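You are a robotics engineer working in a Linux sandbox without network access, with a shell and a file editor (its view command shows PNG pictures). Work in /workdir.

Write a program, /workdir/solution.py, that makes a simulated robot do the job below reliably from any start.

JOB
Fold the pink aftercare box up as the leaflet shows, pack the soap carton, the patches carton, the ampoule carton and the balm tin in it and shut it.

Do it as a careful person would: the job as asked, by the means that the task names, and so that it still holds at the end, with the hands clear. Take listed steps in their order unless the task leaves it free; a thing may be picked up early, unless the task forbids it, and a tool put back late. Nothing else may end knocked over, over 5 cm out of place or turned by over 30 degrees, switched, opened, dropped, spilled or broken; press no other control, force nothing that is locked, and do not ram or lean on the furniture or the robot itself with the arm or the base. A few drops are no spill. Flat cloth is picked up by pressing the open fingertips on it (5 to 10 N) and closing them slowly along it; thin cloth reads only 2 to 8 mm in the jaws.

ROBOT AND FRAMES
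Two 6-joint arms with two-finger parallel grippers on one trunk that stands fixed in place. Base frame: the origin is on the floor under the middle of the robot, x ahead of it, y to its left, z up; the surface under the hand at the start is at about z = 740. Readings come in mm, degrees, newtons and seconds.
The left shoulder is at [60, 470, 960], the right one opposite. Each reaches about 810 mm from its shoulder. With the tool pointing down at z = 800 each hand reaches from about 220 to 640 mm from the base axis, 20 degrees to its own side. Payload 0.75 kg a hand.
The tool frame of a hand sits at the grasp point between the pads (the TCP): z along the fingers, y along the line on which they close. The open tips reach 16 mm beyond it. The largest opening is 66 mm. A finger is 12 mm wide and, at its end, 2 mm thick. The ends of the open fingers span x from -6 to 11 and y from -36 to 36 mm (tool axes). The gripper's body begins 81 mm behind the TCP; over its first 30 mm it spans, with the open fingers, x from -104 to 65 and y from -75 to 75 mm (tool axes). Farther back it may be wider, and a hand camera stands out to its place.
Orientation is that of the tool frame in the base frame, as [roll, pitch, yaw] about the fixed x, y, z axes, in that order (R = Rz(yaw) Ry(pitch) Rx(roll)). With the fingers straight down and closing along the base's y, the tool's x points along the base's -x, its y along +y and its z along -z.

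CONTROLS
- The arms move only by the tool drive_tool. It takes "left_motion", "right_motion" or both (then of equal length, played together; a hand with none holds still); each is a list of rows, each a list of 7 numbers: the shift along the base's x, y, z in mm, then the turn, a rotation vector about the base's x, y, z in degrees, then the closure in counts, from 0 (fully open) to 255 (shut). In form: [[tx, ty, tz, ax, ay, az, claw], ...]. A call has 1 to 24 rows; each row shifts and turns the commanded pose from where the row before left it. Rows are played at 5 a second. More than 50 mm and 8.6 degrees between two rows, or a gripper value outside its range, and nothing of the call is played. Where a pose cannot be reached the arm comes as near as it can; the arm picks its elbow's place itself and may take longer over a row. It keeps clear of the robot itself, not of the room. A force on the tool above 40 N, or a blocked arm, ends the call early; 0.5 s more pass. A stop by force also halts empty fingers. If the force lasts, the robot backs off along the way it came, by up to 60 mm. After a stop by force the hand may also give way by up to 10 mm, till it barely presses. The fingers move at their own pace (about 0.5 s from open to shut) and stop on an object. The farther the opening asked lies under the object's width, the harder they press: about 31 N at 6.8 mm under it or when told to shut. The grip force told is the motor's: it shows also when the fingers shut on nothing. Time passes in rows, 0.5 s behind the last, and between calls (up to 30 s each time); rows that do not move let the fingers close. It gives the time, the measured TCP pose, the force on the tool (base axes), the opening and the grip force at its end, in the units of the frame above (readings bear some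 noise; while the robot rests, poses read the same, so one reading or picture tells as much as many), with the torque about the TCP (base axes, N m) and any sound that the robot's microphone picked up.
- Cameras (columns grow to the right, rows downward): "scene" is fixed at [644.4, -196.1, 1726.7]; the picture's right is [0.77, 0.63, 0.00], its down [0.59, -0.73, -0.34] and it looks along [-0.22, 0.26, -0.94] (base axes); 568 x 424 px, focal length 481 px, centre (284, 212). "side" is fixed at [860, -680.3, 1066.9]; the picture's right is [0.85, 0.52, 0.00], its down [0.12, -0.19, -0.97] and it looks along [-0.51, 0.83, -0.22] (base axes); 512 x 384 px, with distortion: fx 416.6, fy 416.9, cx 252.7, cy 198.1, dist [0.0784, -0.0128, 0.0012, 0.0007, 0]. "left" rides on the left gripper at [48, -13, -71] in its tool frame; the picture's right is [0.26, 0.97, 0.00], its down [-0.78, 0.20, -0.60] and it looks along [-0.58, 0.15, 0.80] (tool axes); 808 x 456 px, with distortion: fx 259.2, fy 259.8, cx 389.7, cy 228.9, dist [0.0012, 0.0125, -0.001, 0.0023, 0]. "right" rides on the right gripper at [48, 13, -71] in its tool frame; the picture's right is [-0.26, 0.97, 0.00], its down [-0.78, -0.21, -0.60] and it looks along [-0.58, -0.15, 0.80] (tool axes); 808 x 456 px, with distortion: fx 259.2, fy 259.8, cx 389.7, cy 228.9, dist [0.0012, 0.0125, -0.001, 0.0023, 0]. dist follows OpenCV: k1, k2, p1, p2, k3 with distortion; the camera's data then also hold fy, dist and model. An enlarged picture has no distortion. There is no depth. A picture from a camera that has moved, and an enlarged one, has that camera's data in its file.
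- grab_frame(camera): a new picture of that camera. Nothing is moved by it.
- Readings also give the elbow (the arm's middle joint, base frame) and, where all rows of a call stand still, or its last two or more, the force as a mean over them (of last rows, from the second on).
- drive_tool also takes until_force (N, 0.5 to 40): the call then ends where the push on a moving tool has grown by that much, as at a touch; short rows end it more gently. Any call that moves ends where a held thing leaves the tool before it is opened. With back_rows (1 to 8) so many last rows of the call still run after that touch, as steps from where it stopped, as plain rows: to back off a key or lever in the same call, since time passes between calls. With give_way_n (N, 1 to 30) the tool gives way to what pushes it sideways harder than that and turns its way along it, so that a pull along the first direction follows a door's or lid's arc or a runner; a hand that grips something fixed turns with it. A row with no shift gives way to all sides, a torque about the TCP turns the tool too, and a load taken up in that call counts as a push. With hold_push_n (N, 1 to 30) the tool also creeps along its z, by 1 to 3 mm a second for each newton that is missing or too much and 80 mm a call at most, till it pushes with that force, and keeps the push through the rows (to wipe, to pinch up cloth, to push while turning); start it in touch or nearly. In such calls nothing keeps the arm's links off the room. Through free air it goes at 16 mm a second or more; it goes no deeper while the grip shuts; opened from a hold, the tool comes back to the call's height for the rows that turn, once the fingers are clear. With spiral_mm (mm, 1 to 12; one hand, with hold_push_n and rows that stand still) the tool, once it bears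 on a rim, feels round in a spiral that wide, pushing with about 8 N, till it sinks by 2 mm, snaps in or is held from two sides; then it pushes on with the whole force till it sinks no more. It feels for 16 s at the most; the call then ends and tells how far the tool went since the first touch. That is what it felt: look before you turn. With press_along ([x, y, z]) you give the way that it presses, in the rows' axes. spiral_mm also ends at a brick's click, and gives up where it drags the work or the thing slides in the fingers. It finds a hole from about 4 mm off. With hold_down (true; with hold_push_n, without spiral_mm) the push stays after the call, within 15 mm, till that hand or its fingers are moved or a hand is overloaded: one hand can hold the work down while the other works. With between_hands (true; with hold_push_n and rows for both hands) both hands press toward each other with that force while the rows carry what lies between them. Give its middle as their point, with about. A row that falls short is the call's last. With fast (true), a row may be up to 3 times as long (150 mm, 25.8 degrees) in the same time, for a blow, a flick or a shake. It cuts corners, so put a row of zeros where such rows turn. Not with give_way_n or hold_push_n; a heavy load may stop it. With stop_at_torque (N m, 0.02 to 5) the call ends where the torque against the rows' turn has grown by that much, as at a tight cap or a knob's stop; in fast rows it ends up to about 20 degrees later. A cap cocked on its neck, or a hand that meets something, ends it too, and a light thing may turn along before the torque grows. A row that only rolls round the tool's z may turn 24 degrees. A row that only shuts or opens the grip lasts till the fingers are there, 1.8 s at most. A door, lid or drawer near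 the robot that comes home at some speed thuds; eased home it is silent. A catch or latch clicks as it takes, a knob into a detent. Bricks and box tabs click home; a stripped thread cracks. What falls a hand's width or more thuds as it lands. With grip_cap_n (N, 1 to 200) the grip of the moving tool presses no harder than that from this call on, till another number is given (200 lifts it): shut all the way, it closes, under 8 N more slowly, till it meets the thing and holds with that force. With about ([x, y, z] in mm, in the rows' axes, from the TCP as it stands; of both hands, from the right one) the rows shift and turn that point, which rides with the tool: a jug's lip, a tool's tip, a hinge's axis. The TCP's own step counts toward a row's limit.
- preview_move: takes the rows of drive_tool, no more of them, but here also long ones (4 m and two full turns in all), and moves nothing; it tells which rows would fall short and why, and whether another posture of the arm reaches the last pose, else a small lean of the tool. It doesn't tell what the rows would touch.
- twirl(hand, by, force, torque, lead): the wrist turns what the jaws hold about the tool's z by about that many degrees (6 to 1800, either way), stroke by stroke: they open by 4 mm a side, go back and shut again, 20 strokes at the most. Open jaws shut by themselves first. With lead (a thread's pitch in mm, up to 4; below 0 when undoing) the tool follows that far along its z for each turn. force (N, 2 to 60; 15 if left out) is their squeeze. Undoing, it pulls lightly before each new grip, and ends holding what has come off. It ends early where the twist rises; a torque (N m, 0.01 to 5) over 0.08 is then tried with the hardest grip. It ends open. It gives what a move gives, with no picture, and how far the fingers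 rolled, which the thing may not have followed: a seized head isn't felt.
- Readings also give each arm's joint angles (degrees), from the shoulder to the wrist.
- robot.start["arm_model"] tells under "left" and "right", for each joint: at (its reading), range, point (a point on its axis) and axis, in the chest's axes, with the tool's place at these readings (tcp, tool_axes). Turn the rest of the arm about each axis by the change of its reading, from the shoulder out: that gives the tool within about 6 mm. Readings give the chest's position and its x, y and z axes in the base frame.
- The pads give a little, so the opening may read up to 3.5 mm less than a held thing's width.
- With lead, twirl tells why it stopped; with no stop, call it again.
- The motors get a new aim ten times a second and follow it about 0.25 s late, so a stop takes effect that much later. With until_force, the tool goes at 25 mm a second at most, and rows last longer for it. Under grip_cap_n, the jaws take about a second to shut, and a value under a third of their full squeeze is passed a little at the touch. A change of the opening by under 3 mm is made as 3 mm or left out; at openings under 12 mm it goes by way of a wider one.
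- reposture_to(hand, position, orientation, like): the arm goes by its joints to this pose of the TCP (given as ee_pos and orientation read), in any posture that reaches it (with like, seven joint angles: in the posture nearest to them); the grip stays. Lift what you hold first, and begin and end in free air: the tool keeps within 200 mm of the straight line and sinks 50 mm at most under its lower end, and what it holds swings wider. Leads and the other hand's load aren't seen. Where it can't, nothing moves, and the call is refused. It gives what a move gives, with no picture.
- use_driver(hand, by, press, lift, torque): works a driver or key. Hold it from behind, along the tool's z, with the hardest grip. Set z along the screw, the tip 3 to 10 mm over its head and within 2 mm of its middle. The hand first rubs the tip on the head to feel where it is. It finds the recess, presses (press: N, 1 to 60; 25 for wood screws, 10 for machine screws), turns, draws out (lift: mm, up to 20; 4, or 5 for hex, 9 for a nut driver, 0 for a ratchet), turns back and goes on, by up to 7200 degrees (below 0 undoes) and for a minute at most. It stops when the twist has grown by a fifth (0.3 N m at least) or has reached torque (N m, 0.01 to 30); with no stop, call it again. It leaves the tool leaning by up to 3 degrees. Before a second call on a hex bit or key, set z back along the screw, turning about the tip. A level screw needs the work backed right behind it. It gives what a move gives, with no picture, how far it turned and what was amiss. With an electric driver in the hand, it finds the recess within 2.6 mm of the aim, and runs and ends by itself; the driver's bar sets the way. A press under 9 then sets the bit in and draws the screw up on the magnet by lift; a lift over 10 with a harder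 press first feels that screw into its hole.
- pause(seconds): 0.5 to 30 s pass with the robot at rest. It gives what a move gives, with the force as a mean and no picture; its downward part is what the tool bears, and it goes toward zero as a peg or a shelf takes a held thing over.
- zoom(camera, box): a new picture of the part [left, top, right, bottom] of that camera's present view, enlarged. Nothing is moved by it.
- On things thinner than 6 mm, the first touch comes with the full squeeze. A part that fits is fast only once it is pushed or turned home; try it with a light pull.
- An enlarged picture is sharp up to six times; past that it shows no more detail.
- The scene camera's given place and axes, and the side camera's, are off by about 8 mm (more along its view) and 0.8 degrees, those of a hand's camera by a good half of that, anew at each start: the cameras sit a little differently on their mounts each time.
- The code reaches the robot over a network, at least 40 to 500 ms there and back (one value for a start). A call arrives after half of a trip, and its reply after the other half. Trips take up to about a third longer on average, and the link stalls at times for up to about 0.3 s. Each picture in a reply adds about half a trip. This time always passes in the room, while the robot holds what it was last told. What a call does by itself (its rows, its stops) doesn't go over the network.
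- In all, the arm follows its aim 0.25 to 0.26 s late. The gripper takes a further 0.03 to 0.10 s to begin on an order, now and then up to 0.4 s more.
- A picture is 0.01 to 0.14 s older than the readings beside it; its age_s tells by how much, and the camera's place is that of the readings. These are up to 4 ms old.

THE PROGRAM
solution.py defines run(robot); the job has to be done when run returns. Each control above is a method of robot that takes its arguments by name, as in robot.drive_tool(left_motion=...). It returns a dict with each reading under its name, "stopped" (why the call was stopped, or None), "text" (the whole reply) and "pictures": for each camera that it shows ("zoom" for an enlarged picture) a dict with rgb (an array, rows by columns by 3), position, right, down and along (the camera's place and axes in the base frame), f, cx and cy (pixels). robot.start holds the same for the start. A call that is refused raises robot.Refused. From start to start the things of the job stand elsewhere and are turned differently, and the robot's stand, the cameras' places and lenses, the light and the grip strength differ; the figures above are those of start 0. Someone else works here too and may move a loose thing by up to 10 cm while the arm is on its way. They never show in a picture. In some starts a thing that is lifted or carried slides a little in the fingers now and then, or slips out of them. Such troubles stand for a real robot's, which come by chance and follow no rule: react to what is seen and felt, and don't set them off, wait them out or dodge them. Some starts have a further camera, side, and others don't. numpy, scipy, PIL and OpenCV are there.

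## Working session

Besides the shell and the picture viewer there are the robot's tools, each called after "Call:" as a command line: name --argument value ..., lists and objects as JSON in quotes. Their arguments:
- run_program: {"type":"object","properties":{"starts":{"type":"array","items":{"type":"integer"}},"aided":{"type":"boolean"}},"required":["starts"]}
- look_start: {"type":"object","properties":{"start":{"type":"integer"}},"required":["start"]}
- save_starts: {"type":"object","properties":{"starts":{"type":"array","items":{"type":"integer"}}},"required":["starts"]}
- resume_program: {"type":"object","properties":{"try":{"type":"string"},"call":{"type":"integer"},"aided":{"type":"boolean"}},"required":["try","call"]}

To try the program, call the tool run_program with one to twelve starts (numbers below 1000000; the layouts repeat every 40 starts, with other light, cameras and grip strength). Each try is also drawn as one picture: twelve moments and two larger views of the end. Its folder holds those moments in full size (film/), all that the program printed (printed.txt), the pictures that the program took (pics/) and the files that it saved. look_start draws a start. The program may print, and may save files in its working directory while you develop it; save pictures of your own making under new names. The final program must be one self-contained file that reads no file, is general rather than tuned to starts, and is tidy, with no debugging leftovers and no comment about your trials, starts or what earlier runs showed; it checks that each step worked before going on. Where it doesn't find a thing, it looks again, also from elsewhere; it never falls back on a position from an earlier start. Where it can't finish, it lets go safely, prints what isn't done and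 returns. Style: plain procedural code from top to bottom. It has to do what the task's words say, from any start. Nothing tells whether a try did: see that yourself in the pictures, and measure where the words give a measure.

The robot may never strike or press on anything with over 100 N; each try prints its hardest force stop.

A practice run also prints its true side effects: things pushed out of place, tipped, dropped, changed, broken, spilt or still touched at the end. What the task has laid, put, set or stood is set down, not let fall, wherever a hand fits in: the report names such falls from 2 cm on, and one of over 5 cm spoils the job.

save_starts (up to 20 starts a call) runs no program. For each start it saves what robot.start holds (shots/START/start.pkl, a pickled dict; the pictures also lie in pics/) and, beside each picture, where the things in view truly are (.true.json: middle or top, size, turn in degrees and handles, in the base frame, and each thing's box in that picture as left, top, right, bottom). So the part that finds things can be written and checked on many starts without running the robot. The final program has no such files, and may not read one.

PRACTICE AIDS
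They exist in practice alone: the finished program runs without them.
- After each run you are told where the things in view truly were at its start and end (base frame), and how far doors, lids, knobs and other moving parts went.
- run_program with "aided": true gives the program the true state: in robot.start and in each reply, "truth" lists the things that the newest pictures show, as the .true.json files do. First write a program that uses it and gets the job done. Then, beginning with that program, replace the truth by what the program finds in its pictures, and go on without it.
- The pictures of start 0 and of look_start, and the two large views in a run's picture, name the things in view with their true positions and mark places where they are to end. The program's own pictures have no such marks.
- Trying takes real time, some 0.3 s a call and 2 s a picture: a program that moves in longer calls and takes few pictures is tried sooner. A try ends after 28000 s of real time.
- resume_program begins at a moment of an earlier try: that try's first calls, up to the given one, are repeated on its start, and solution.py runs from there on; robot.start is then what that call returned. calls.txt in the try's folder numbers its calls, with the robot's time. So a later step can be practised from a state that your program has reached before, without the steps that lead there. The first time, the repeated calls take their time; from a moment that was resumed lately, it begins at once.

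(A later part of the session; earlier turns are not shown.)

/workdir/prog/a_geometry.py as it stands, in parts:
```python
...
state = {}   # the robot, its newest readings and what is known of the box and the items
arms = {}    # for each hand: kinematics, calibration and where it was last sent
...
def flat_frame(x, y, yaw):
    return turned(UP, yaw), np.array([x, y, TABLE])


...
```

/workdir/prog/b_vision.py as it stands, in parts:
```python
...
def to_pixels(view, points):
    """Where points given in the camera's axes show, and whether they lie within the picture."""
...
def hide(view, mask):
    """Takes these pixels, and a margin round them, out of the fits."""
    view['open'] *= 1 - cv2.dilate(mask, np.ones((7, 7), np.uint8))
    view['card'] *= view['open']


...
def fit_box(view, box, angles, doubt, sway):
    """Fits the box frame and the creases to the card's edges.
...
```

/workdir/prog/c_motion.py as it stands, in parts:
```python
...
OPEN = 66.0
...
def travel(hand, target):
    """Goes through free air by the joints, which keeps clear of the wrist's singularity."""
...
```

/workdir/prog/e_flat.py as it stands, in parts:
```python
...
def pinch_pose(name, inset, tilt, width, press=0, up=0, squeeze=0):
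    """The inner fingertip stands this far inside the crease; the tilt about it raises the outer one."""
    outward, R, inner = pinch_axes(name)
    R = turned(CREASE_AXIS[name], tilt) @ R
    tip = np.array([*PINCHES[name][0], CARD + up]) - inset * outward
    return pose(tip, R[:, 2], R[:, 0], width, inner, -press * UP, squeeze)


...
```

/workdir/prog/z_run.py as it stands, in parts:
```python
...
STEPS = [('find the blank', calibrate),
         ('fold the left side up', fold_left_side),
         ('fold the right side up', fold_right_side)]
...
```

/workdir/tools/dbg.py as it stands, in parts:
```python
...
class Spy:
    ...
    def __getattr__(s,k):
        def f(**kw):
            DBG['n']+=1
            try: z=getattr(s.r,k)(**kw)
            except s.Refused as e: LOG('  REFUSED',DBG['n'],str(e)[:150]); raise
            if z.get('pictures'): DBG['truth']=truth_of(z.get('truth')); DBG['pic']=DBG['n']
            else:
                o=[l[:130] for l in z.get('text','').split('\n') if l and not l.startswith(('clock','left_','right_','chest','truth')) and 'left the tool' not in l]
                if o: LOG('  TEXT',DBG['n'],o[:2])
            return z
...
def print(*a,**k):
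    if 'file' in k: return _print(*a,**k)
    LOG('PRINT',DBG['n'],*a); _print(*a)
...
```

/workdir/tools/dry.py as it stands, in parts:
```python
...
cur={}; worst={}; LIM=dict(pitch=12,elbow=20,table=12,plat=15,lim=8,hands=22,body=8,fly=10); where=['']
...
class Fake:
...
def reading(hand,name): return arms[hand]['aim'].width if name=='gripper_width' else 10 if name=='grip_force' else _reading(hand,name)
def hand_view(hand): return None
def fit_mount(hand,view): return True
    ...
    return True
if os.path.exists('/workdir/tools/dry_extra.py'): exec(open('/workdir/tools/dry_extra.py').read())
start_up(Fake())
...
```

```bash
cd /workdir && sed -i "s/not l.startswith(('clock','left_','right_','chest','truth'))/not l.startswith(('clock','left_','right_','chest','truth','left joints','right joints'))/" tools/dbg.py && grep -v TEXT runs/055_start6/log.txt | cut -c1-200; grep TEXT runs/055_start6/log.txt | grep -v "joints" | head; sed -n 55,90p runs/055_start6/calls.txt | cut -c1-200; ls runs/055_start6 runs/055_start6/film
```

```text
STEP 0 find the blank call 2 t 2
 look 7 calibrate l   232/0.97/0.7 [325.0, 99.0, -22.0] err [1.0, -0.0, -1.0] nudge 0.0 
 look 11 calibrate l   188/0.92/0.7 [326.0, 98.0, -21.0] err [2.0, -1.0, -0.0] nudge 0.1 
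 look 15 calibrate l   189/0.97/0.5 [324.0, 98.0, -21.0] err [0.0, -1.0, -0.0] nudge 0.4 
 look 20 calibrate l   211/0.91/0.7 [322.0, 98.0, -21.0] err [-2.0, -1.0, -0.0] nudge 0.2 
 look 24 calibrate l   202/0.95/0.6 [322.0, 98.0, -21.0] err [-2.0, -1.0, -0.0] nudge 0.2 
 look 31 calibrate r   248/0.97/0.4 [325.0, 100.0, -21.0] err [1.0, 1.0, -0.0] nudge 0.1 
 look 35 calibrate r   315/0.91/0.6 [327.0, 100.0, -21.0] err [3.0, 1.0, 0.0] nudge 0.2 
 look 39 calibrate r   233/0.91/0.6 [327.0, 100.0, -21.0] err [3.0, 1.0, 0.0] nudge 0.2 
 look 43 calibrate r   253/0.99/0.5 [327.0, 101.0, -21.0] err [3.0, 2.0, 0.0] nudge 0.1 
  offsets [-0.0, -0.0, 0.3, -0.1, 0.1, 0.3, 1.6, 0.3, -0.4, -2.6, -2.5, -2.2]
STEP 1 fold the left side up call 44 t 75
 look 47 slide_blank l   135/0.99/1.0 [321.0, 98.0, -21.0] err [-3.0, -1.0, -0.0] nudge 0.0 
   slide_blank 52 ->  
 look 55 arrange l   109/1.00/1.3 [372.0, 161.0, -30.0] err [-3.0, 1.0, -1.0] nudge 0.0 
 look 59 fold_flat l FAILED wide 155/0.97/2.0 [372.0, 161.0, -30.0] err [-3.0, 1.0, -1.0] nudge 0.0 ls=0(0)
 look 63 find_box l   257/0.91/0.6 [372.0, 161.0, -30.0] err [-3.0, 1.0, -1.0] nudge 0.2 ls=2(0)
 look 66 fold_flat l   153/0.99/1.8 [372.0, 161.0, -30.0] err [-3.0, 1.0, -1.0] nudge 0.1 ls=0(0)
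   level_tilt 69 left side 7 62.7 -> -3.6 
PRINT 72 Could not fold the left side up: stopped in row 7 (left hand): the force on the tool passed its limit at 40 N (the readings are from after the stop); the commanded pose is now the measured on
 look 81 find_box l FAILED wide 29/0.09/1.9 [372.0, 161.0, -30.0] err [-73.0, -72.0, -59.0] nudge 0.0 ls=0(21)
 look 84 find_box l FAILED wide 43/0.21/3.4 [372.0, 161.0, -30.0] err [-2.0, 98.0, 50.0] nudge 0.0 ls=0(21)
 look 87 find_box l FAILED wide 58/0.20/4.6 [372.0, 161.0, -30.0] err [-112.0, -182.0, -68.0] nudge 0.0 ls=0(21)
 look 91 find_box l FAILED wide 2/0.01/5.2 [372.0, 161.0, -30.0] err [-1.0, -37.0, -124.0] nudge 0.0 ls=0(21)
 look 94 find_box l FAILED wide 57/0.21/4.3 [372.0, 161.0, -30.0] err [-104.0, -198.0, -83.0] nudge 0.0 ls=0(21)
PRINT 94 Could not fold the left side up: the box is not to be seen
 look 101 find_box l FAILED wide 28/0.09/1.9 [372.0, 161.0, -30.0] err [-72.0, -70.0, -60.0] nudge 0.0 ls=0(21)
 look 104 find_box l FAILED wide 50/0.23/3.4 [372.0, 161.0, -30.0] err [-1.0, 98.0, 50.0] nudge 0.0 ls=0(21)
 look 107 find_box l FAILED wide 56/0.19/4.7 [372.0, 161.0, -30.0] err [-113.0, -185.0, -68.0] nudge 0.0 ls=0(21)
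 look 111 find_box l FAILED wide 3/0.01/5.2 [372.0, 161.0, -30.0] err [-1.0, -37.0, -124.0] nudge 0.0 ls=0(21)
 look 114 find_box l FAILED wide 59/0.21/4.4 [372.0, 161.0, -30.0] err [-105.0, -196.0, -82.0] nudge 0.0 ls=0(21)
PRINT 114 Could not fold the left side up: the box is not to be seen
GAVE UP
  TEXT 75 ['stops so far: 1, the hardest at 40 N']
  TEXT 80 ['stops so far: 1, the hardest at 40 N']
  TEXT 83 ['stops so far: 1, the hardest at 40 N']
  TEXT 86 ['stops so far: 1, the hardest at 40 N']
  TEXT 90 ['stops so far: 1, the hardest at 40 N']
  TEXT 93 ['stops so far: 1, the hardest at 40 N']
  TEXT 100 ['stops so far: 1, the hardest at 40 N']
  TEXT 103 ['stops so far: 1, the hardest at 40 N']
  TEXT 106 ['stops so far: 1, the hardest at 40 N']
  TEXT 110 ['stops so far: 1, the hardest at 40 N']
55 96.3 s grab_frame
56 99.7 s drive_tool
57 103.3 s drive_tool
58 104.4 s pause
59 104.5 s grab_frame
60 106.3 s drive_tool
61 109.3 s drive_tool
62 110.4 s pause
63 110.5 s grab_frame
64 113.5 s drive_tool
65 114.6 s pause
66 114.7 s grab_frame
67 116.1 s drive_tool
68 118.3 s drive_tool
69 119.3 s drive_tool
70 120.9 s drive_tool
71 123.3 s drive_tool
72 125.5 s drive_tool
73 127.1 s drive_tool
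74 128.9 s drive_tool
75 129.7 s reposture_to
76 131.0 s drive_tool
77 132.0 s drive_tool
78 132.8 s drive_tool
79 135.8 s drive_tool
80 136.9 s pause
81 137.0 s grab_frame
82 140.4 s drive_tool
83 141.5 s pause
84 141.5 s grab_frame
85 146.1 s drive_tool
86 147.2 s pause
87 147.3 s grab_frame
88 153.3 s drive_tool
89 155.2 s drive_tool
90 156.3 s pause
runs/055_start6:
calls.txt
film
film.png
log.txt
looks.pkl
pics
printed.txt
solution.py
st_0.pkl
st_1.pkl

runs/055_start6/film:
00_0s.png
01_11s.png
02_36s.png
03_49s.png
04_70s.png
05_82s.png
06_103s.png
07_116s.png
08_140s.png
09_162s.png
10_192s.png
11_202s.png
```

```bash
cd /workdir && for n in 036 037 038 039 040 041 042 046 047 048 049 050 052 053; do echo "== $n"; awk '/^def main/,0' runs/${n}_start5/solution.py | grep -v "^BLOB" | cut -c1-330 | head -24; done
```

```text
== 036
def main(robot):
    resume(robot,BLOB)
    ear('right',1,-1); mark('fr')
    ear('right',-1,-1,(-6,-14),(3,20),z=16); mark('fl')
== 037
def main(robot):
    resume(robot,BLOB); park('right'); unpin('left')
    for k in range(2):
        P,f=pincher('left',(0,-117.7),(0,-1),-1); tr=catch('left',P,f,55.3,5,45); go(left=P(5,66,0,4,80))
        if tr.get('iw',10)+tr.get('wt',0)>9: break
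    settle(368,100,-31,10)
    pin('left',(-45,50),0,18,(lean(10,-22),(0,-1,0))); truth(); mark('iw')
    tr=front_up(T0=tr.get('iw',10)+tr.get('wt',8)); mark('up')
    front_roll(tr.get('fw',52),tr.get('fw',52)+tr.get('wt',33)+tr.get('iw',33)); mark('rolled')
== 038
def main(robot):
    resume(robot,BLOB)
    tr=front_up(T0=17); mark('up')
    front_roll(tr.get('fw',46),tr.get('fw',46)+tr.get('wt',25)+tr.get('iw',25)); mark('rolled')
== 039
def main(robot):
    resume(robot,BLOB); h='right'; f=W[h]['f']; x=(-1,0,0); C=(0,-70,35)
    def P(z,down=0,b=2,w=9,y=-58.5): return pose([8,y,z],lean(0,b),x,w,f,(0,0,-down))
    def L(tag): LOG(tag,truth(),tip_now(h,f).round(1),W['r'][h+'_wrist_force'],W['r'][h+'_gripper_width'],W['r'][h+'_grip_force'])
    W[h]['claw']=255
    go(30,dict(grip_cap_n=20),**{h:[P(20,5)]*8}); L('pinch'); mark('pinch')
    go(30,dict(grip_cap_n=10),**{h:[P(20,5)]*6}); L('cap10')
    for d in (10,16,22):
        go(30,**{h:[P(12,d)]*3}); L(d); wait(1); L(d)
    LOG(W['r']['text'])
    snap('',('side',h),C,110); wait(2); go(30,**{h:[P(14,0)]}); W[h]['claw']=0
    go(30,**{h:[P(16,w=40,y=-43),P(86,b=8,w=40,y=-43)]}); resync(h); LOG('rel',truth(),W['tb'][:2]); snap('',('side',h),C,130); mark('rolled')
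== 040
def main(robot):
    resume(robot,BLOB); h='right'; f=W[h]['f']; x=(-1,0,0); C=(0,-70,35)
    def P(z,down=0,b=2,w=9,y=-58.5): return pose([8,y,z],lean(0,b),x,w,f,(0,0,-down))
    def L(tag): LOG(tag,truth(),tip_now(h,f).round(1),W['r'][h+'_gripper_width'],W['r'][h+'_grip_force'],tip_now('left').round(1),W['r']['left_wrist_force'])
    def Q(z,F=0,y=-62.5): return pose([-68,y,z],lean(21,-10),(0,-1,0),0,0,(0,0,-F))
    go(30,dict(grip_cap_n=12),**{h:[P(12,6)]*6}); L('cap12')
    unpin('left'); go(left=[pose([-110,30,110],lean(21,-10),(0,-1,0)),Q(90),Q(68)]); go(25,left=[Q(56)]); L('touch'); mark('ridge')
    for F in (5,10,15,20,25):
        go(30,left=[Q(54,F)]*2); wait(1); L(F)
        if F==10: snap('',('side',),C,110)
    snap('',('side',),C,110); wait(2); go(left=[Q(56),Q(90),pose([-110,30,130],lean(21,-10),(0,-1,0))]); L('up'); go(30,**{h:[P(14,0)]}); W[h]['claw']=0
    go(30,**{h:[P(16,w=40,y=-43),P(86,b=8,w=40,y=-43)]}); resync(h); LOG('rel',truth(),W['tb'][:2]); snap('',('side',h),C,130); mark('rolled')
== 041
def main(robot):
    resume(robot,BLOB); truth(); hold_front()
    def Q(z,F=0,y=-62.5): return pose([-68,y,z],lean(21,-10),(0,-1,0),0,0,(0,0,-F))
    go(left=[Q(90),Q(68)]); go(25,left=[Q(54),Q(53,30)]); wait(2); LOG(truth(),W['r']['left_wrist_force']); go(left=[Q(56),Q(90),pose([-110,30,130],lean(21,-10),(0,-1,0))]); LOG(truth())
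    W['skip']=('side','front ear'); carry(364,106,-18); mark('hold')
    ear('left',-1,1,by=(8,27),goal=138); ear('left',1,1,by=(8,27),goal=138); snap('',('side',),(0,80,25),170); mark('be')
    W['skip']=('side','front ear','wall top','inner wall','front wall')
    flat_fold('left','rlw',(82,194),(1,0),1,42,145,ln=10); mark('rw')
    flat_fold('left','llw',(-82,194),(-1,0),1,42,145); mark('lw')
    flat_fold('left','lf',(0,240.7),(0,1),1,43.3,165); mark('flap'); snap('',('side','left'),(0,150,25),170)
== 042
def main(robot):
    resume(robot,BLOB)
    W['skip']=('side','front ear','wall top','inner wall','front wall','back ear')
    flat_fold('left','rlw',(82,194),(1,0),1,42,145,ln=10); mark('rw')
    flat_fold('left','llw',(-82,194),(-1,0),1,42,145); mark('lw')
    flat_fold('left','lf',(0,240.7),(0,1),1,43.3,165); mark('flap'); snap('',('side','left'),(0,150,25),170)
== 046
def main(robot):
    resume(robot,BLOB); let_front(); park('right'); truth(); LOG(W['tb'])
    W['skip']=('side','front ear','wall top','inner wall','front wall','back ear')
    flat_fold('left','rlw',(82,194),(1,0),1,42,146,a=5,ln=8,N=26); mark('rw')
    flat_fold('left','llw',(-82,194),(-1,0),1,42,146); mark('lw')
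    flat_fold('left','lf',(0,240.7),(0,1),1,43.3,152); mark('flap'); snap('',('side','left'),(0,150,25),170)
== 047
def main(robot):
    resume(robot,BLOB); truth(); hold_front(); W['skip']=('side','front ear','wall top','inner wall','front wall')
    tr=back_up(92); mark('back')
    tr=back_push(tr.get('bw',20),tr.get('bw',20)+tr.get('lid',14)); let_front(); park('right'); tr=truth(); mark('open')
    shut(tr.get('bw',38),tr.get('bw',38)+tr.get('lid',24)); park('right'); wait(10); LOG(truth()); mark('shut')
== 048
def main(robot):
    resume(robot,BLOB); W['items']=dict(soap=[480,-94,758,-46],patches=[628,-90,757,-46],ampoule=[559,-18,757,-46],balm=[549,-166,757,-46]); W['skip']+=('ear',)
    tr=truth2(); LOG(tr); tr=back_push(tr.get('bw',16),tr.get('bw',16)+tr.get('lid',14)); park('left',330,300)
    carry(318,30,-46); let_front(); truth2(); mark('open')
    pack('soap',42,(-38,-16))
    fetch('patches',[(0,-55),(-90,-55),(-90,-105)],18)
    if W.get('dry'): W['items']['patches'][:2]=490,-98
    pack('patches',46,(38,29))
    fetch('ampoule',[(10,-105)],19)
    if W.get('dry'): W['items']['ampoule'][:2]=490,-98
    pack('ampoule',30,(37,-21)); pack('balm',46,(-34,34),-90,tilt=12); snap('',('right',)); mark('packed')
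    travel('right',pose([8,-63,100],lean(0,2),(-1,0,0),30)); hold_front(); carry(365,85,-42); let_front(); mark('carried')
    tr=truth2(); shut(tr.get('bw',38),tr.get('bw',38)+tr.get('lid',24)); park('right'); wait(10); LOG(truth2()); mark('shut')
== 049
def main(robot):
    resume(robot,BLOB); truth2()
    pack('soap',42,(-37,27),tilt=7)
    shift_tin((-42,-37))
    rake('patches',46,18,95)
    if W.get('dry'): W['items']['patches'][:2]=560,-156
    pack('patches',46,(37,27),tilt=7)
    rake('ampoule',30,19,105)
    if W.get('dry'): W['items']['ampoule'][:2]=490,-98
    pack('ampoule',30,(37,-21)); pack('balm',46,(-34,-22),-90); snap('',('right',)); mark('packed')
    travel('right',pose([8,-63,100],lean(0,2),(-1,0,0),30)); hold_front(); carry(365,85,-42); let_front(); mark('carried')
    tr=truth2(); shut(tr.get('bw',38),tr.get('bw',38)+tr.get('lid',24)); park('right'); wait(10); LOG(truth2()); mark('shut')
== 050
def main(robot):
    resume(robot,BLOB)
    tr=truth2(); shut(tr.get('bw',33),tr.get('bw',33)+tr.get('lid',14)); park('right'); wait(10); LOG(truth2()); mark('shut')
== 052
def main(robot):
    resume(robot,BLOB); park('right')
    tr=truth2(); reflap(tr.get('bw',31),tr.get('bw',31)+tr.get('lid',14),84,30); mark('reflap')
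    tr=truth2(); shut(tr.get('bw',33),tr.get('bw',33)+tr.get('lid',14),tr.get('lf',55)); park('right'); wait(20); LOG(truth2()); mark('shut')
== 053
def main(robot):
    resume(robot,BLOB)
    tr=truth2(); shut(tr.get('bw',33),tr.get('bw',33)+tr.get('lid',14),tr.get('lf',55)); park('right'); wait(30); LOG(truth2()); wait(30); LOG(truth2()); mark('shut')
```

```bash
cd /workdir && cat tools/body.py; cut -c1-220 runs/040_start5/log.txt | head -40; echo; cut -c1-220 runs/053_start5/log.txt | head -30
```

```text
def boxpts(x,y,z,s=10):
    g=np.meshgrid(*[np.linspace(a,b,max(2,int((b-a)/s)+2)) for a,b in (x,y,z)]); return np.stack([k.ravel() for k in g],1)
def body_points(h):
    s=13 if h=='right' else -13
    return np.vstack([boxpts((-22,20),(-75,75),(-95,-70)),boxpts((40,59),(s-12,s+12),(-88,-68)),boxpts((-117,-63),(-28,28),(-135,-94),14),boxpts((-65,30),(-35,35),(-200,-95),20)])
def finger_points(w):
    return np.array([[x,f*(w/2+y),z] for z,x0,x1,t in ((16,-0.8,8.8,2),(8,-3.6,10.4,5.5),(0,-6.5,12,9),(-15,-12,15,16),(-30,-17,18,23),(-47,-24,27,26),(-65,-20,20,26)) for f in (1,-1) for x in np.linspace(x0,x1,4) for y in (0,t)])
BODY={h:body_points(h) for h in ('left','right')}
cap12 {'iw': 121, 'fw': 90, 'wt': 57, 'ls': 88, 'rs': 88, 'rbe': -6} [  5.6 -57.   13.1] 9.2 11.8 [-51.8  51.2   2.9] [0.1, 2.2, 27.1]
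touch {'iw': 119, 'fw': 90, 'wt': 61, 'ls': 88, 'rs': 88, 'bw': -1, 'rbe': -6} [  5.6 -57.9  12.8] 8.6 11.1 [-71.  -61.1  55.2] [-1.5, 1.1, 7.9]
MARK ridge 357
5 {'iw': 116, 'fw': 90, 'wt': 63, 'ls': 88, 'rs': 88, 'bw': -1, 'rbe': -6} [  5.5 -58.   12.7] 8.6 12.1 [-70.8 -62.1  55.2] [-1.9, 3.4, 15.0]
10 {'fw': 90, 'iw': 112, 'wt': 68, 'ls': 88, 'rs': 88, 'bw': -1, 'rbe': -6} [  5.6 -57.8  12.2] 8.6 12.1 [-70.7 -61.   54.7] [0.9, 0.1, 15.0]
 364 {'box': [372.0, 102.0, 742.0, -31.0, 0], 'fw': 90, 'iw': 112, 'wt': 68, 'rfe': 90, 'ls': 88, 'rs': 88, 'bw': -1, 'rbe': -6} ('l', [-70.7, -61.0, 54.7], [0.9, 0.1, 15.0]) ('r', [5.6, -57.8, 12.2], [-4.1, -6.5, 13.2])
15 {'fw': 90, 'iw': 100, 'wt': 80, 'ls': 89, 'rs': 89, 'rbe': -6} [  5.6 -57.7  10.7] 8.9 12.9 [-70.9 -60.2  53.3] [1.6, 0.1, 18.4]
20 {'fw': 90, 'iw': 100, 'wt': 80, 'ls': 89, 'rs': 89, 'rbe': -6} [  5.6 -57.7  10.6] 8.9 12.1 [-70.9 -60.2  53.3] [2.1, -1.3, 22.0]
25 {'fw': 90, 'iw': 99, 'wt': 82, 'ls': 89, 'rs': 89, 'rbe': -6} [  5.6 -57.7  10.6] 8.9 12.7 [-71.  -60.1  53.2] [1.7, 0.0, 25.4]
 374 {'box': [372.0, 102.0, 742.0, -31.0, 0], 'fw': 90, 'iw': 99, 'wt': 82, 'rfe': 90, 'ls': 89, 'rs': 89, 'rbe': -6} ('l', [-71.0, -60.1, 53.2], [1.7, 0.0, 25.4]) ('r', [5.6, -57.7, 10.6], [-3.1, -4.6, 10.2])
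up {'fw': 90, 'iw': 97, 'wt': 84, 'rs': 89, 'ls': 89, 'rbe': -6} [  5.4 -57.8  10.2] 8.9 12.8 [-112.1   29.6  130.6] [3.2, -4.6, -1.6]
rel {'wt': 82, 'iw': 97, 'fw': 90, 'rs': 89, 'ls': 89, 'rbe': -6} [374. 103.]
 382 {'box': [374.0, 103.0, 742.0, -31.0, 0], 'wt': 82, 'iw': 97, 'fw': 90, 'rfe': 90, 'rs': 89, 'ls': 89, 'rbe': -6} ('l', [-113.9, 27.8, 131.1], [2.6, -5.3, -2.8]) ('r', [7.1, -43.5, 80.6], [6.5, 11.5, -1.5])
MARK rolled 382

100 706 {'box': [366.0, 89.0, 741.0, -44.0, 0], 'wt': 81, 'fw': 90, 'iw': 98, 'lid': 25, 'rfe': 90, 'lf': 56, 'rlw': 91, 'llw': 87, 'bw': 76, 'rbe': 88} ('l', [0.9, 68.5, 129.0], [9.2, -3.7, -2.2]) ('r', [-2.6, -72.9, 30
143 709 {'box': [365.0, 89.0, 741.0, -44.0, 0], 'wt': 81, 'fw': 90, 'iw': 98, 'bw': 90, 'lid': 50, 'rfe': 90, 'rbe': 90, 'lbe': 90, 'lf': 56, 'rlw': 91} ('l', [1.1, 30.1, 85.1], [-6.2, 5.6, 5.5]) ('r', [-2.4, -73.2, 30.4
MARK corner 709
over 711 {'box': [365.0, 89.0, 741.0, -44.0, 0], 'lf': 56, 'bw': 90, 'lid': 50, 'rbe': 90, 'lbe': 90, 'rlw': 91, 'wt': 81, 'llw': 87, 'rs': 89, 'ls': 89} ('l', [1.3, 30.0, 84.7], [-5.6, 4.6, 4.0]) ('r', [-0.1, -64.3, 136
bent 713 {'box': [365.0, 89.0, 741.0, -44.0, 0], 'lf': 107, 'bw': 90, 'lid': 53, 'wt': 81, 'rbe': 90, 'lbe': 90, 'iw': 98, 'fw': 90, 'rlw': 91, 'rfe': 90} ('l', [1.2, 30.1, 82.4], [-5.2, 4.3, 2.7]) ('r', [0.2, -48.3, 95.
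158 715 {'box': [365.0, 89.0, 741.0, -44.0, 0], 'lf': 118, 'wt': 81, 'bw': 90, 'lid': 67, 'iw': 98, 'fw': 90, 'rbe': 90, 'lbe': 90, 'rfe': 90, 'rlw': 91} ('l', [1.6, 23.5, 71.5], [8.0, -3.3, 0.8]) ('r', [3.6, -51.0, 66.1
166 717 {'box': [365.0, 89.0, 741.0, -44.0, 0], 'lf': 116, 'wt': 81, 'bw': 90, 'iw': 98, 'fw': 90, 'lid': 75, 'rbe': 90, 'rfe': 90, 'lbe': 90, 'rlw': 91} ('l', [1.3, 20.9, 64.8], [7.7, -4.1, 0.0]) ('r', [2.4, -55.1, 57.1
off 719 {'box': [363.0, 88.0, 741.0, -44.0, 0], 'bw': 89, 'lid': 77, 'wt': 81, 'rbe': 90, 'lf': 97, 'lbe': 90, 'fw': 90, 'iw': 98, 'rlw': 91, 'rfe': 90} ('l', [0.7, 20.3, 63.9], [6.8, -3.3, -0.6]) ('r', [-0.9, -109.5, 77
MARK in 719
down 722 {'box': [363.0, 88.0, 741.0, -44.0, 0], 'bw': 90, 'lid': 93, 'rbe': 90, 'wt': 81, 'lbe': 90, 'fw': 90, 'iw': 98, 'lf': 88, 'rlw': 91, 'rfe': 90} ('l', [-0.2, 18.0, 49.9], [4.7, -4.9, 12.8]) ('r', [-0.7, -109.7, 
MARK down 722
rel {'lf': 87, 'lid': 92, 'rlw': 91, 'llw': 88, 'bw': 88}
 728 {'box': [361.0, 86.0, 741.0, -45.0, 0], 'wt': 81, 'fw': 90, 'iw': 98, 'lf': 87, 'rfe': 90, 'lid': 92, 'rlw': 91, 'rs': 90, 'llw': 88, 'ls': 90} ('l', [0.9, 26.6, 184.1], [-0.7, 0.5, -3.2]) ('r', [2.6, -105.5, 77.5],
{'lid': 92, 'bw': 88, 'rlw': 91, 'llw': 88, 'lf': 87}
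{'lid': 92, 'bw': 88, 'rlw': 91, 'llw': 88, 'lf': 87}
MARK shut 735
```

```bash
cd /workdir && python - <<'E'
s=open('tools/dry.py').read()
old=s[s.index("def hand_view(hand): return None"):s.index("if os.path.exists")]
new='''PIC=dict(rgb=np.full((456,808,3),200,np.uint8),f=259.2,fy=259.8,cx=389.7,cy=228.9,dist=[0,0,0,0,0]); Fake.grab_frame=lambda s,camera:{'pictures':{camera:PIC}}
def fit_mount(hand,view): return True
def find_steps(image,valid,pixels,normals,reach): return np.zeros(len(pixels)),np.full(len(pixels),.5)
def true_joints(hand): return arms[hand]['q']
LOOKS=os.environ.get('LOOKS')
def look(hand,doubt=None,still=False):
    CALLS[0]+=2
    if 'seen' not in state: state.update(seen=1,box=flat_frame(*START))
    if LOOKS and state['calibrated']:
        v=hand_view(hand); o=cur.get('left' if hand=='right' else 'right')
        if o:
            px,ins=to_pixels(v,(o[0]-v['t'])@v['R']); m=np.zeros(v['open'].shape,np.uint8)
            for p,d in zip(px[ins],np.linalg.norm(o[0]-v['t'],axis=1)[ins]): cv2.circle(m,(int(p[0]),int(p[1])),int(259*9/d)+1,1,-1)
            hide(v,m)
        A=state['angles']; fit=fit_box(v,state['box'],A,{n:2.0 if abs(A[n])>3 else 0.7 for n in A}|dict.fromkeys(doubt or {},6.0),(3.,1.)); f=sys._getframe(1)
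        while f.f_code.co_name in('approach','<genexpr>','<lambda>','check'): f=f.f_back
        sp=np.sqrt(np.diag(fit['covariance'])) if fit['found'] else np.zeros(6)
        print('   look',f.f_code.co_name,hand[0],fit['found'],sp.round(1).tolist(),{n:round(fit['spread'][n],1) for n in doubt or {}})
    return True
'''
open('tools/dry.py','w').write(s.replace(old,new))
E
cat > /tmp/t.py <<'E'
def t():
    state['box']=flat_frame(372,165,-32)
    for name in ('left side','right side'):
      for a in (0,25,55,80):
        state['angles'][name]=a
        for up in (65,100,130):
            travel('left',pinch_pose(name,7,3,OPEN,up=up)); print(name,a,up,end=''); look('left',{name:40})
STEPS[1:]=[('t',t)]
E
cp /tmp/t.py tools/dry_extra.py; LOOKS=1 python tools/dry.py; rm tools/dry_extra.py
```

```text
left side 0 65   look t l 166 [0.2, 0.9, 0.5, 0.3, 0.3, 0.1] {'left side': np.float64(2.3)}
left side 0 100   look t l 195 [0.2, 0.4, 0.6, 0.3, 0.3, 0.1] {'left side': np.float64(2.7)}
left side 0 130   look t l 198 [0.2, 0.5, 0.7, 0.3, 0.4, 0.2] {'left side': np.float64(3.1)}
left side 25 65   look t l 148 [0.4, 1.0, 0.5, 0.3, 0.3, 0.1] {'left side': np.float64(1.5)}
left side 25 100   look t l 179 [0.5, 0.5, 0.5, 0.3, 0.4, 0.2] {'left side': np.float64(1.6)}
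left side 25 130   look t l 197 [0.5, 0.5, 0.5, 0.3, 0.4, 0.2] {'left side': np.float64(1.7)}
left side 55 65   look t l 146 [0.6, 0.7, 0.5, 0.3, 0.3, 0.1] {'left side': np.float64(1.0)}
left side 55 100   look t l 180 [0.5, 0.4, 0.5, 0.3, 0.3, 0.1] {'left side': np.float64(0.9)}
left side 55 130   look t l 198 [0.6, 0.5, 0.6, 0.3, 0.4, 0.2] {'left side': np.float64(1.1)}
left side 80 65   look t l 127 [0.4, 1.1, 0.9, 0.3, 0.4, 0.2] {'left side': np.float64(6.0)}
left side 80 100   look t l 170 [0.3, 0.5, 0.8, 0.3, 0.4, 0.2] {'left side': np.float64(6.0)}
left side 80 130   look t l 190 [0.3, 0.5, 0.9, 0.3, 0.4, 0.2] {'left side': np.float64(6.0)}
right side 0 65   look t l 88 [0.6, 1.8, 2.3, 0.8, 0.8, 0.3] {'right side': np.float64(2.5)}
right side 0 100   look t l 91 [0.5, 1.8, 2.2, 0.7, 0.9, 0.2] {'right side': np.float64(2.9)}
right side 0 130   look t l 101 [0.5, 1.4, 1.4, 0.7, 0.8, 0.2] {'right side': np.float64(3.2)}
right side 25 65   look t l 87 [0.7, 2.4, 2.2, 0.8, 0.8, 0.3] {'right side': np.float64(2.4)}
right side 25 100   look t l 88 [0.7, 2.7, 2.4, 0.8, 0.9, 0.2] {'right side': np.float64(2.8)}
right side 25 130   look t l 98 [0.7, 2.3, 1.4, 0.8, 0.9, 0.2] {'right side': np.float64(2.9)}
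right side 55 65   look t l 84 [0.8, 3.4, 2.5, 0.8, 0.8, 0.2] {'right side': np.float64(1.4)}
right side 55 100   look t l 85 [0.8, 3.0, 2.7, 0.8, 0.9, 0.2] {'right side': np.float64(1.5)}
right side 55 130   look t l 95 [0.8, 2.3, 1.6, 0.7, 0.9, 0.2] {'right side': np.float64(1.4)}
right side 80 65   look t l 63 [0.8, 3.2, 2.7, 0.7, 0.9, 0.2] {'right side': np.float64(1.2)}
right side 80 100   look t l 74 [0.8, 2.7, 2.8, 0.7, 0.9, 0.2] {'right side': np.float64(1.3)}
right side 80 130   look t l 90 [0.9, 0.9, 1.4, 0.7, 0.7, 0.2] {'right side': np.float64(1.3)}
calls 114
```

```bash
cd /workdir && sed -i "s/{n:round(fit\['spread'\]\[n\],1) for n in doubt or {}}/' '.join(f\"{n}:{fit['spread'][n]:.1f}\" for n in doubt or {})/" tools/dry.py && cat > tools/dry_extra.py <<'E'
def t():
    for name,place in (('left side',(372,165,-32)),('right side',(372,165,-32)),('wall top',(370,108,-31)),('right wing',(364,106,-18)),('left wing',(364,106,-18)),('flap',(364,106,-18))):
      state['box']=flat_frame(*place)
      if name=='wall top': state['angles'].update({'left front ear':80,'right front ear':80})
      if name=='right wing': state['angles'].update({'front wall':90,'wall top':85,'inner wall':95,'left back ear':80,'right back ear':80})
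      for a in (0,50,85) if name!='wall top' else (0,15):
        state['angles'][name]=a
        travel('left',pinch_pose(name,75,3,OPEN,up=90)); print(name,a,end=''); look('left',{name:40})
STEPS[1:]=[('t',t)]
E
LOOKS=1 python tools/dry.py; rm tools/dry_extra.py
```

```text
left side 0   look t l 188 [0.3, 0.3, 0.5, 0.2, 0.3, 0.1] left side:1.4
left side 50   look t l 181 [0.5, 0.4, 0.4, 0.2, 0.3, 0.1] left side:1.3
left side 85   look t l 196 [0.5, 0.3, 0.5, 0.2, 0.3, 0.1] left side:0.7
right side 0   look t l 123 [0.5, 1.5, 1.2, 0.4, 0.6, 0.2] right side:1.5
right side 50   look t l 113 [0.7, 1.0, 0.9, 0.4, 0.5, 0.3] right side:2.1
right side 85   look t l 119 [0.8, 1.9, 1.4, 0.4, 0.6, 0.2] right side:1.2
wall top 0   look t l 106 [0.6, 0.5, 0.8, 0.4, 0.4, 0.2] wall top:2.4
wall top 15   look t l 104 [0.6, 0.4, 0.7, 0.4, 0.4, 0.2] wall top:3.5
right wing 0   look t l 260 [0.3, 0.2, 0.5, 0.3, 0.2, 0.1] right wing:1.4
right wing 50   look t l 256 [0.4, 0.2, 0.5, 0.3, 0.2, 0.1] right wing:1.6
right wing 85   look t l 260 [0.4, 0.2, 0.5, 0.3, 0.2, 0.1] right wing:0.6
left wing 0   look t l 110 [1.3, 0.3, 1.6, 0.7, 0.6, 0.3] left wing:1.7
left wing 50   look t l 109 [1.2, 0.3, 1.5, 0.7, 0.6, 0.2] left wing:1.8
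left wing 85   look t l 108 [1.3, 0.3, 1.5, 0.7, 0.6, 0.3] left wing:1.0
flap 0   look t l 96 [1.8, 0.5, 2.0, 0.7, 0.7, 0.4] flap:2.2
flap 50   look t l 94 [1.8, 0.6, 2.0, 0.7, 0.7, 0.4] flap:1.7
flap 85   look t l 95 [1.5, 0.6, 2.0, 0.7, 0.7, 0.4] flap:1.0
calls 94
```

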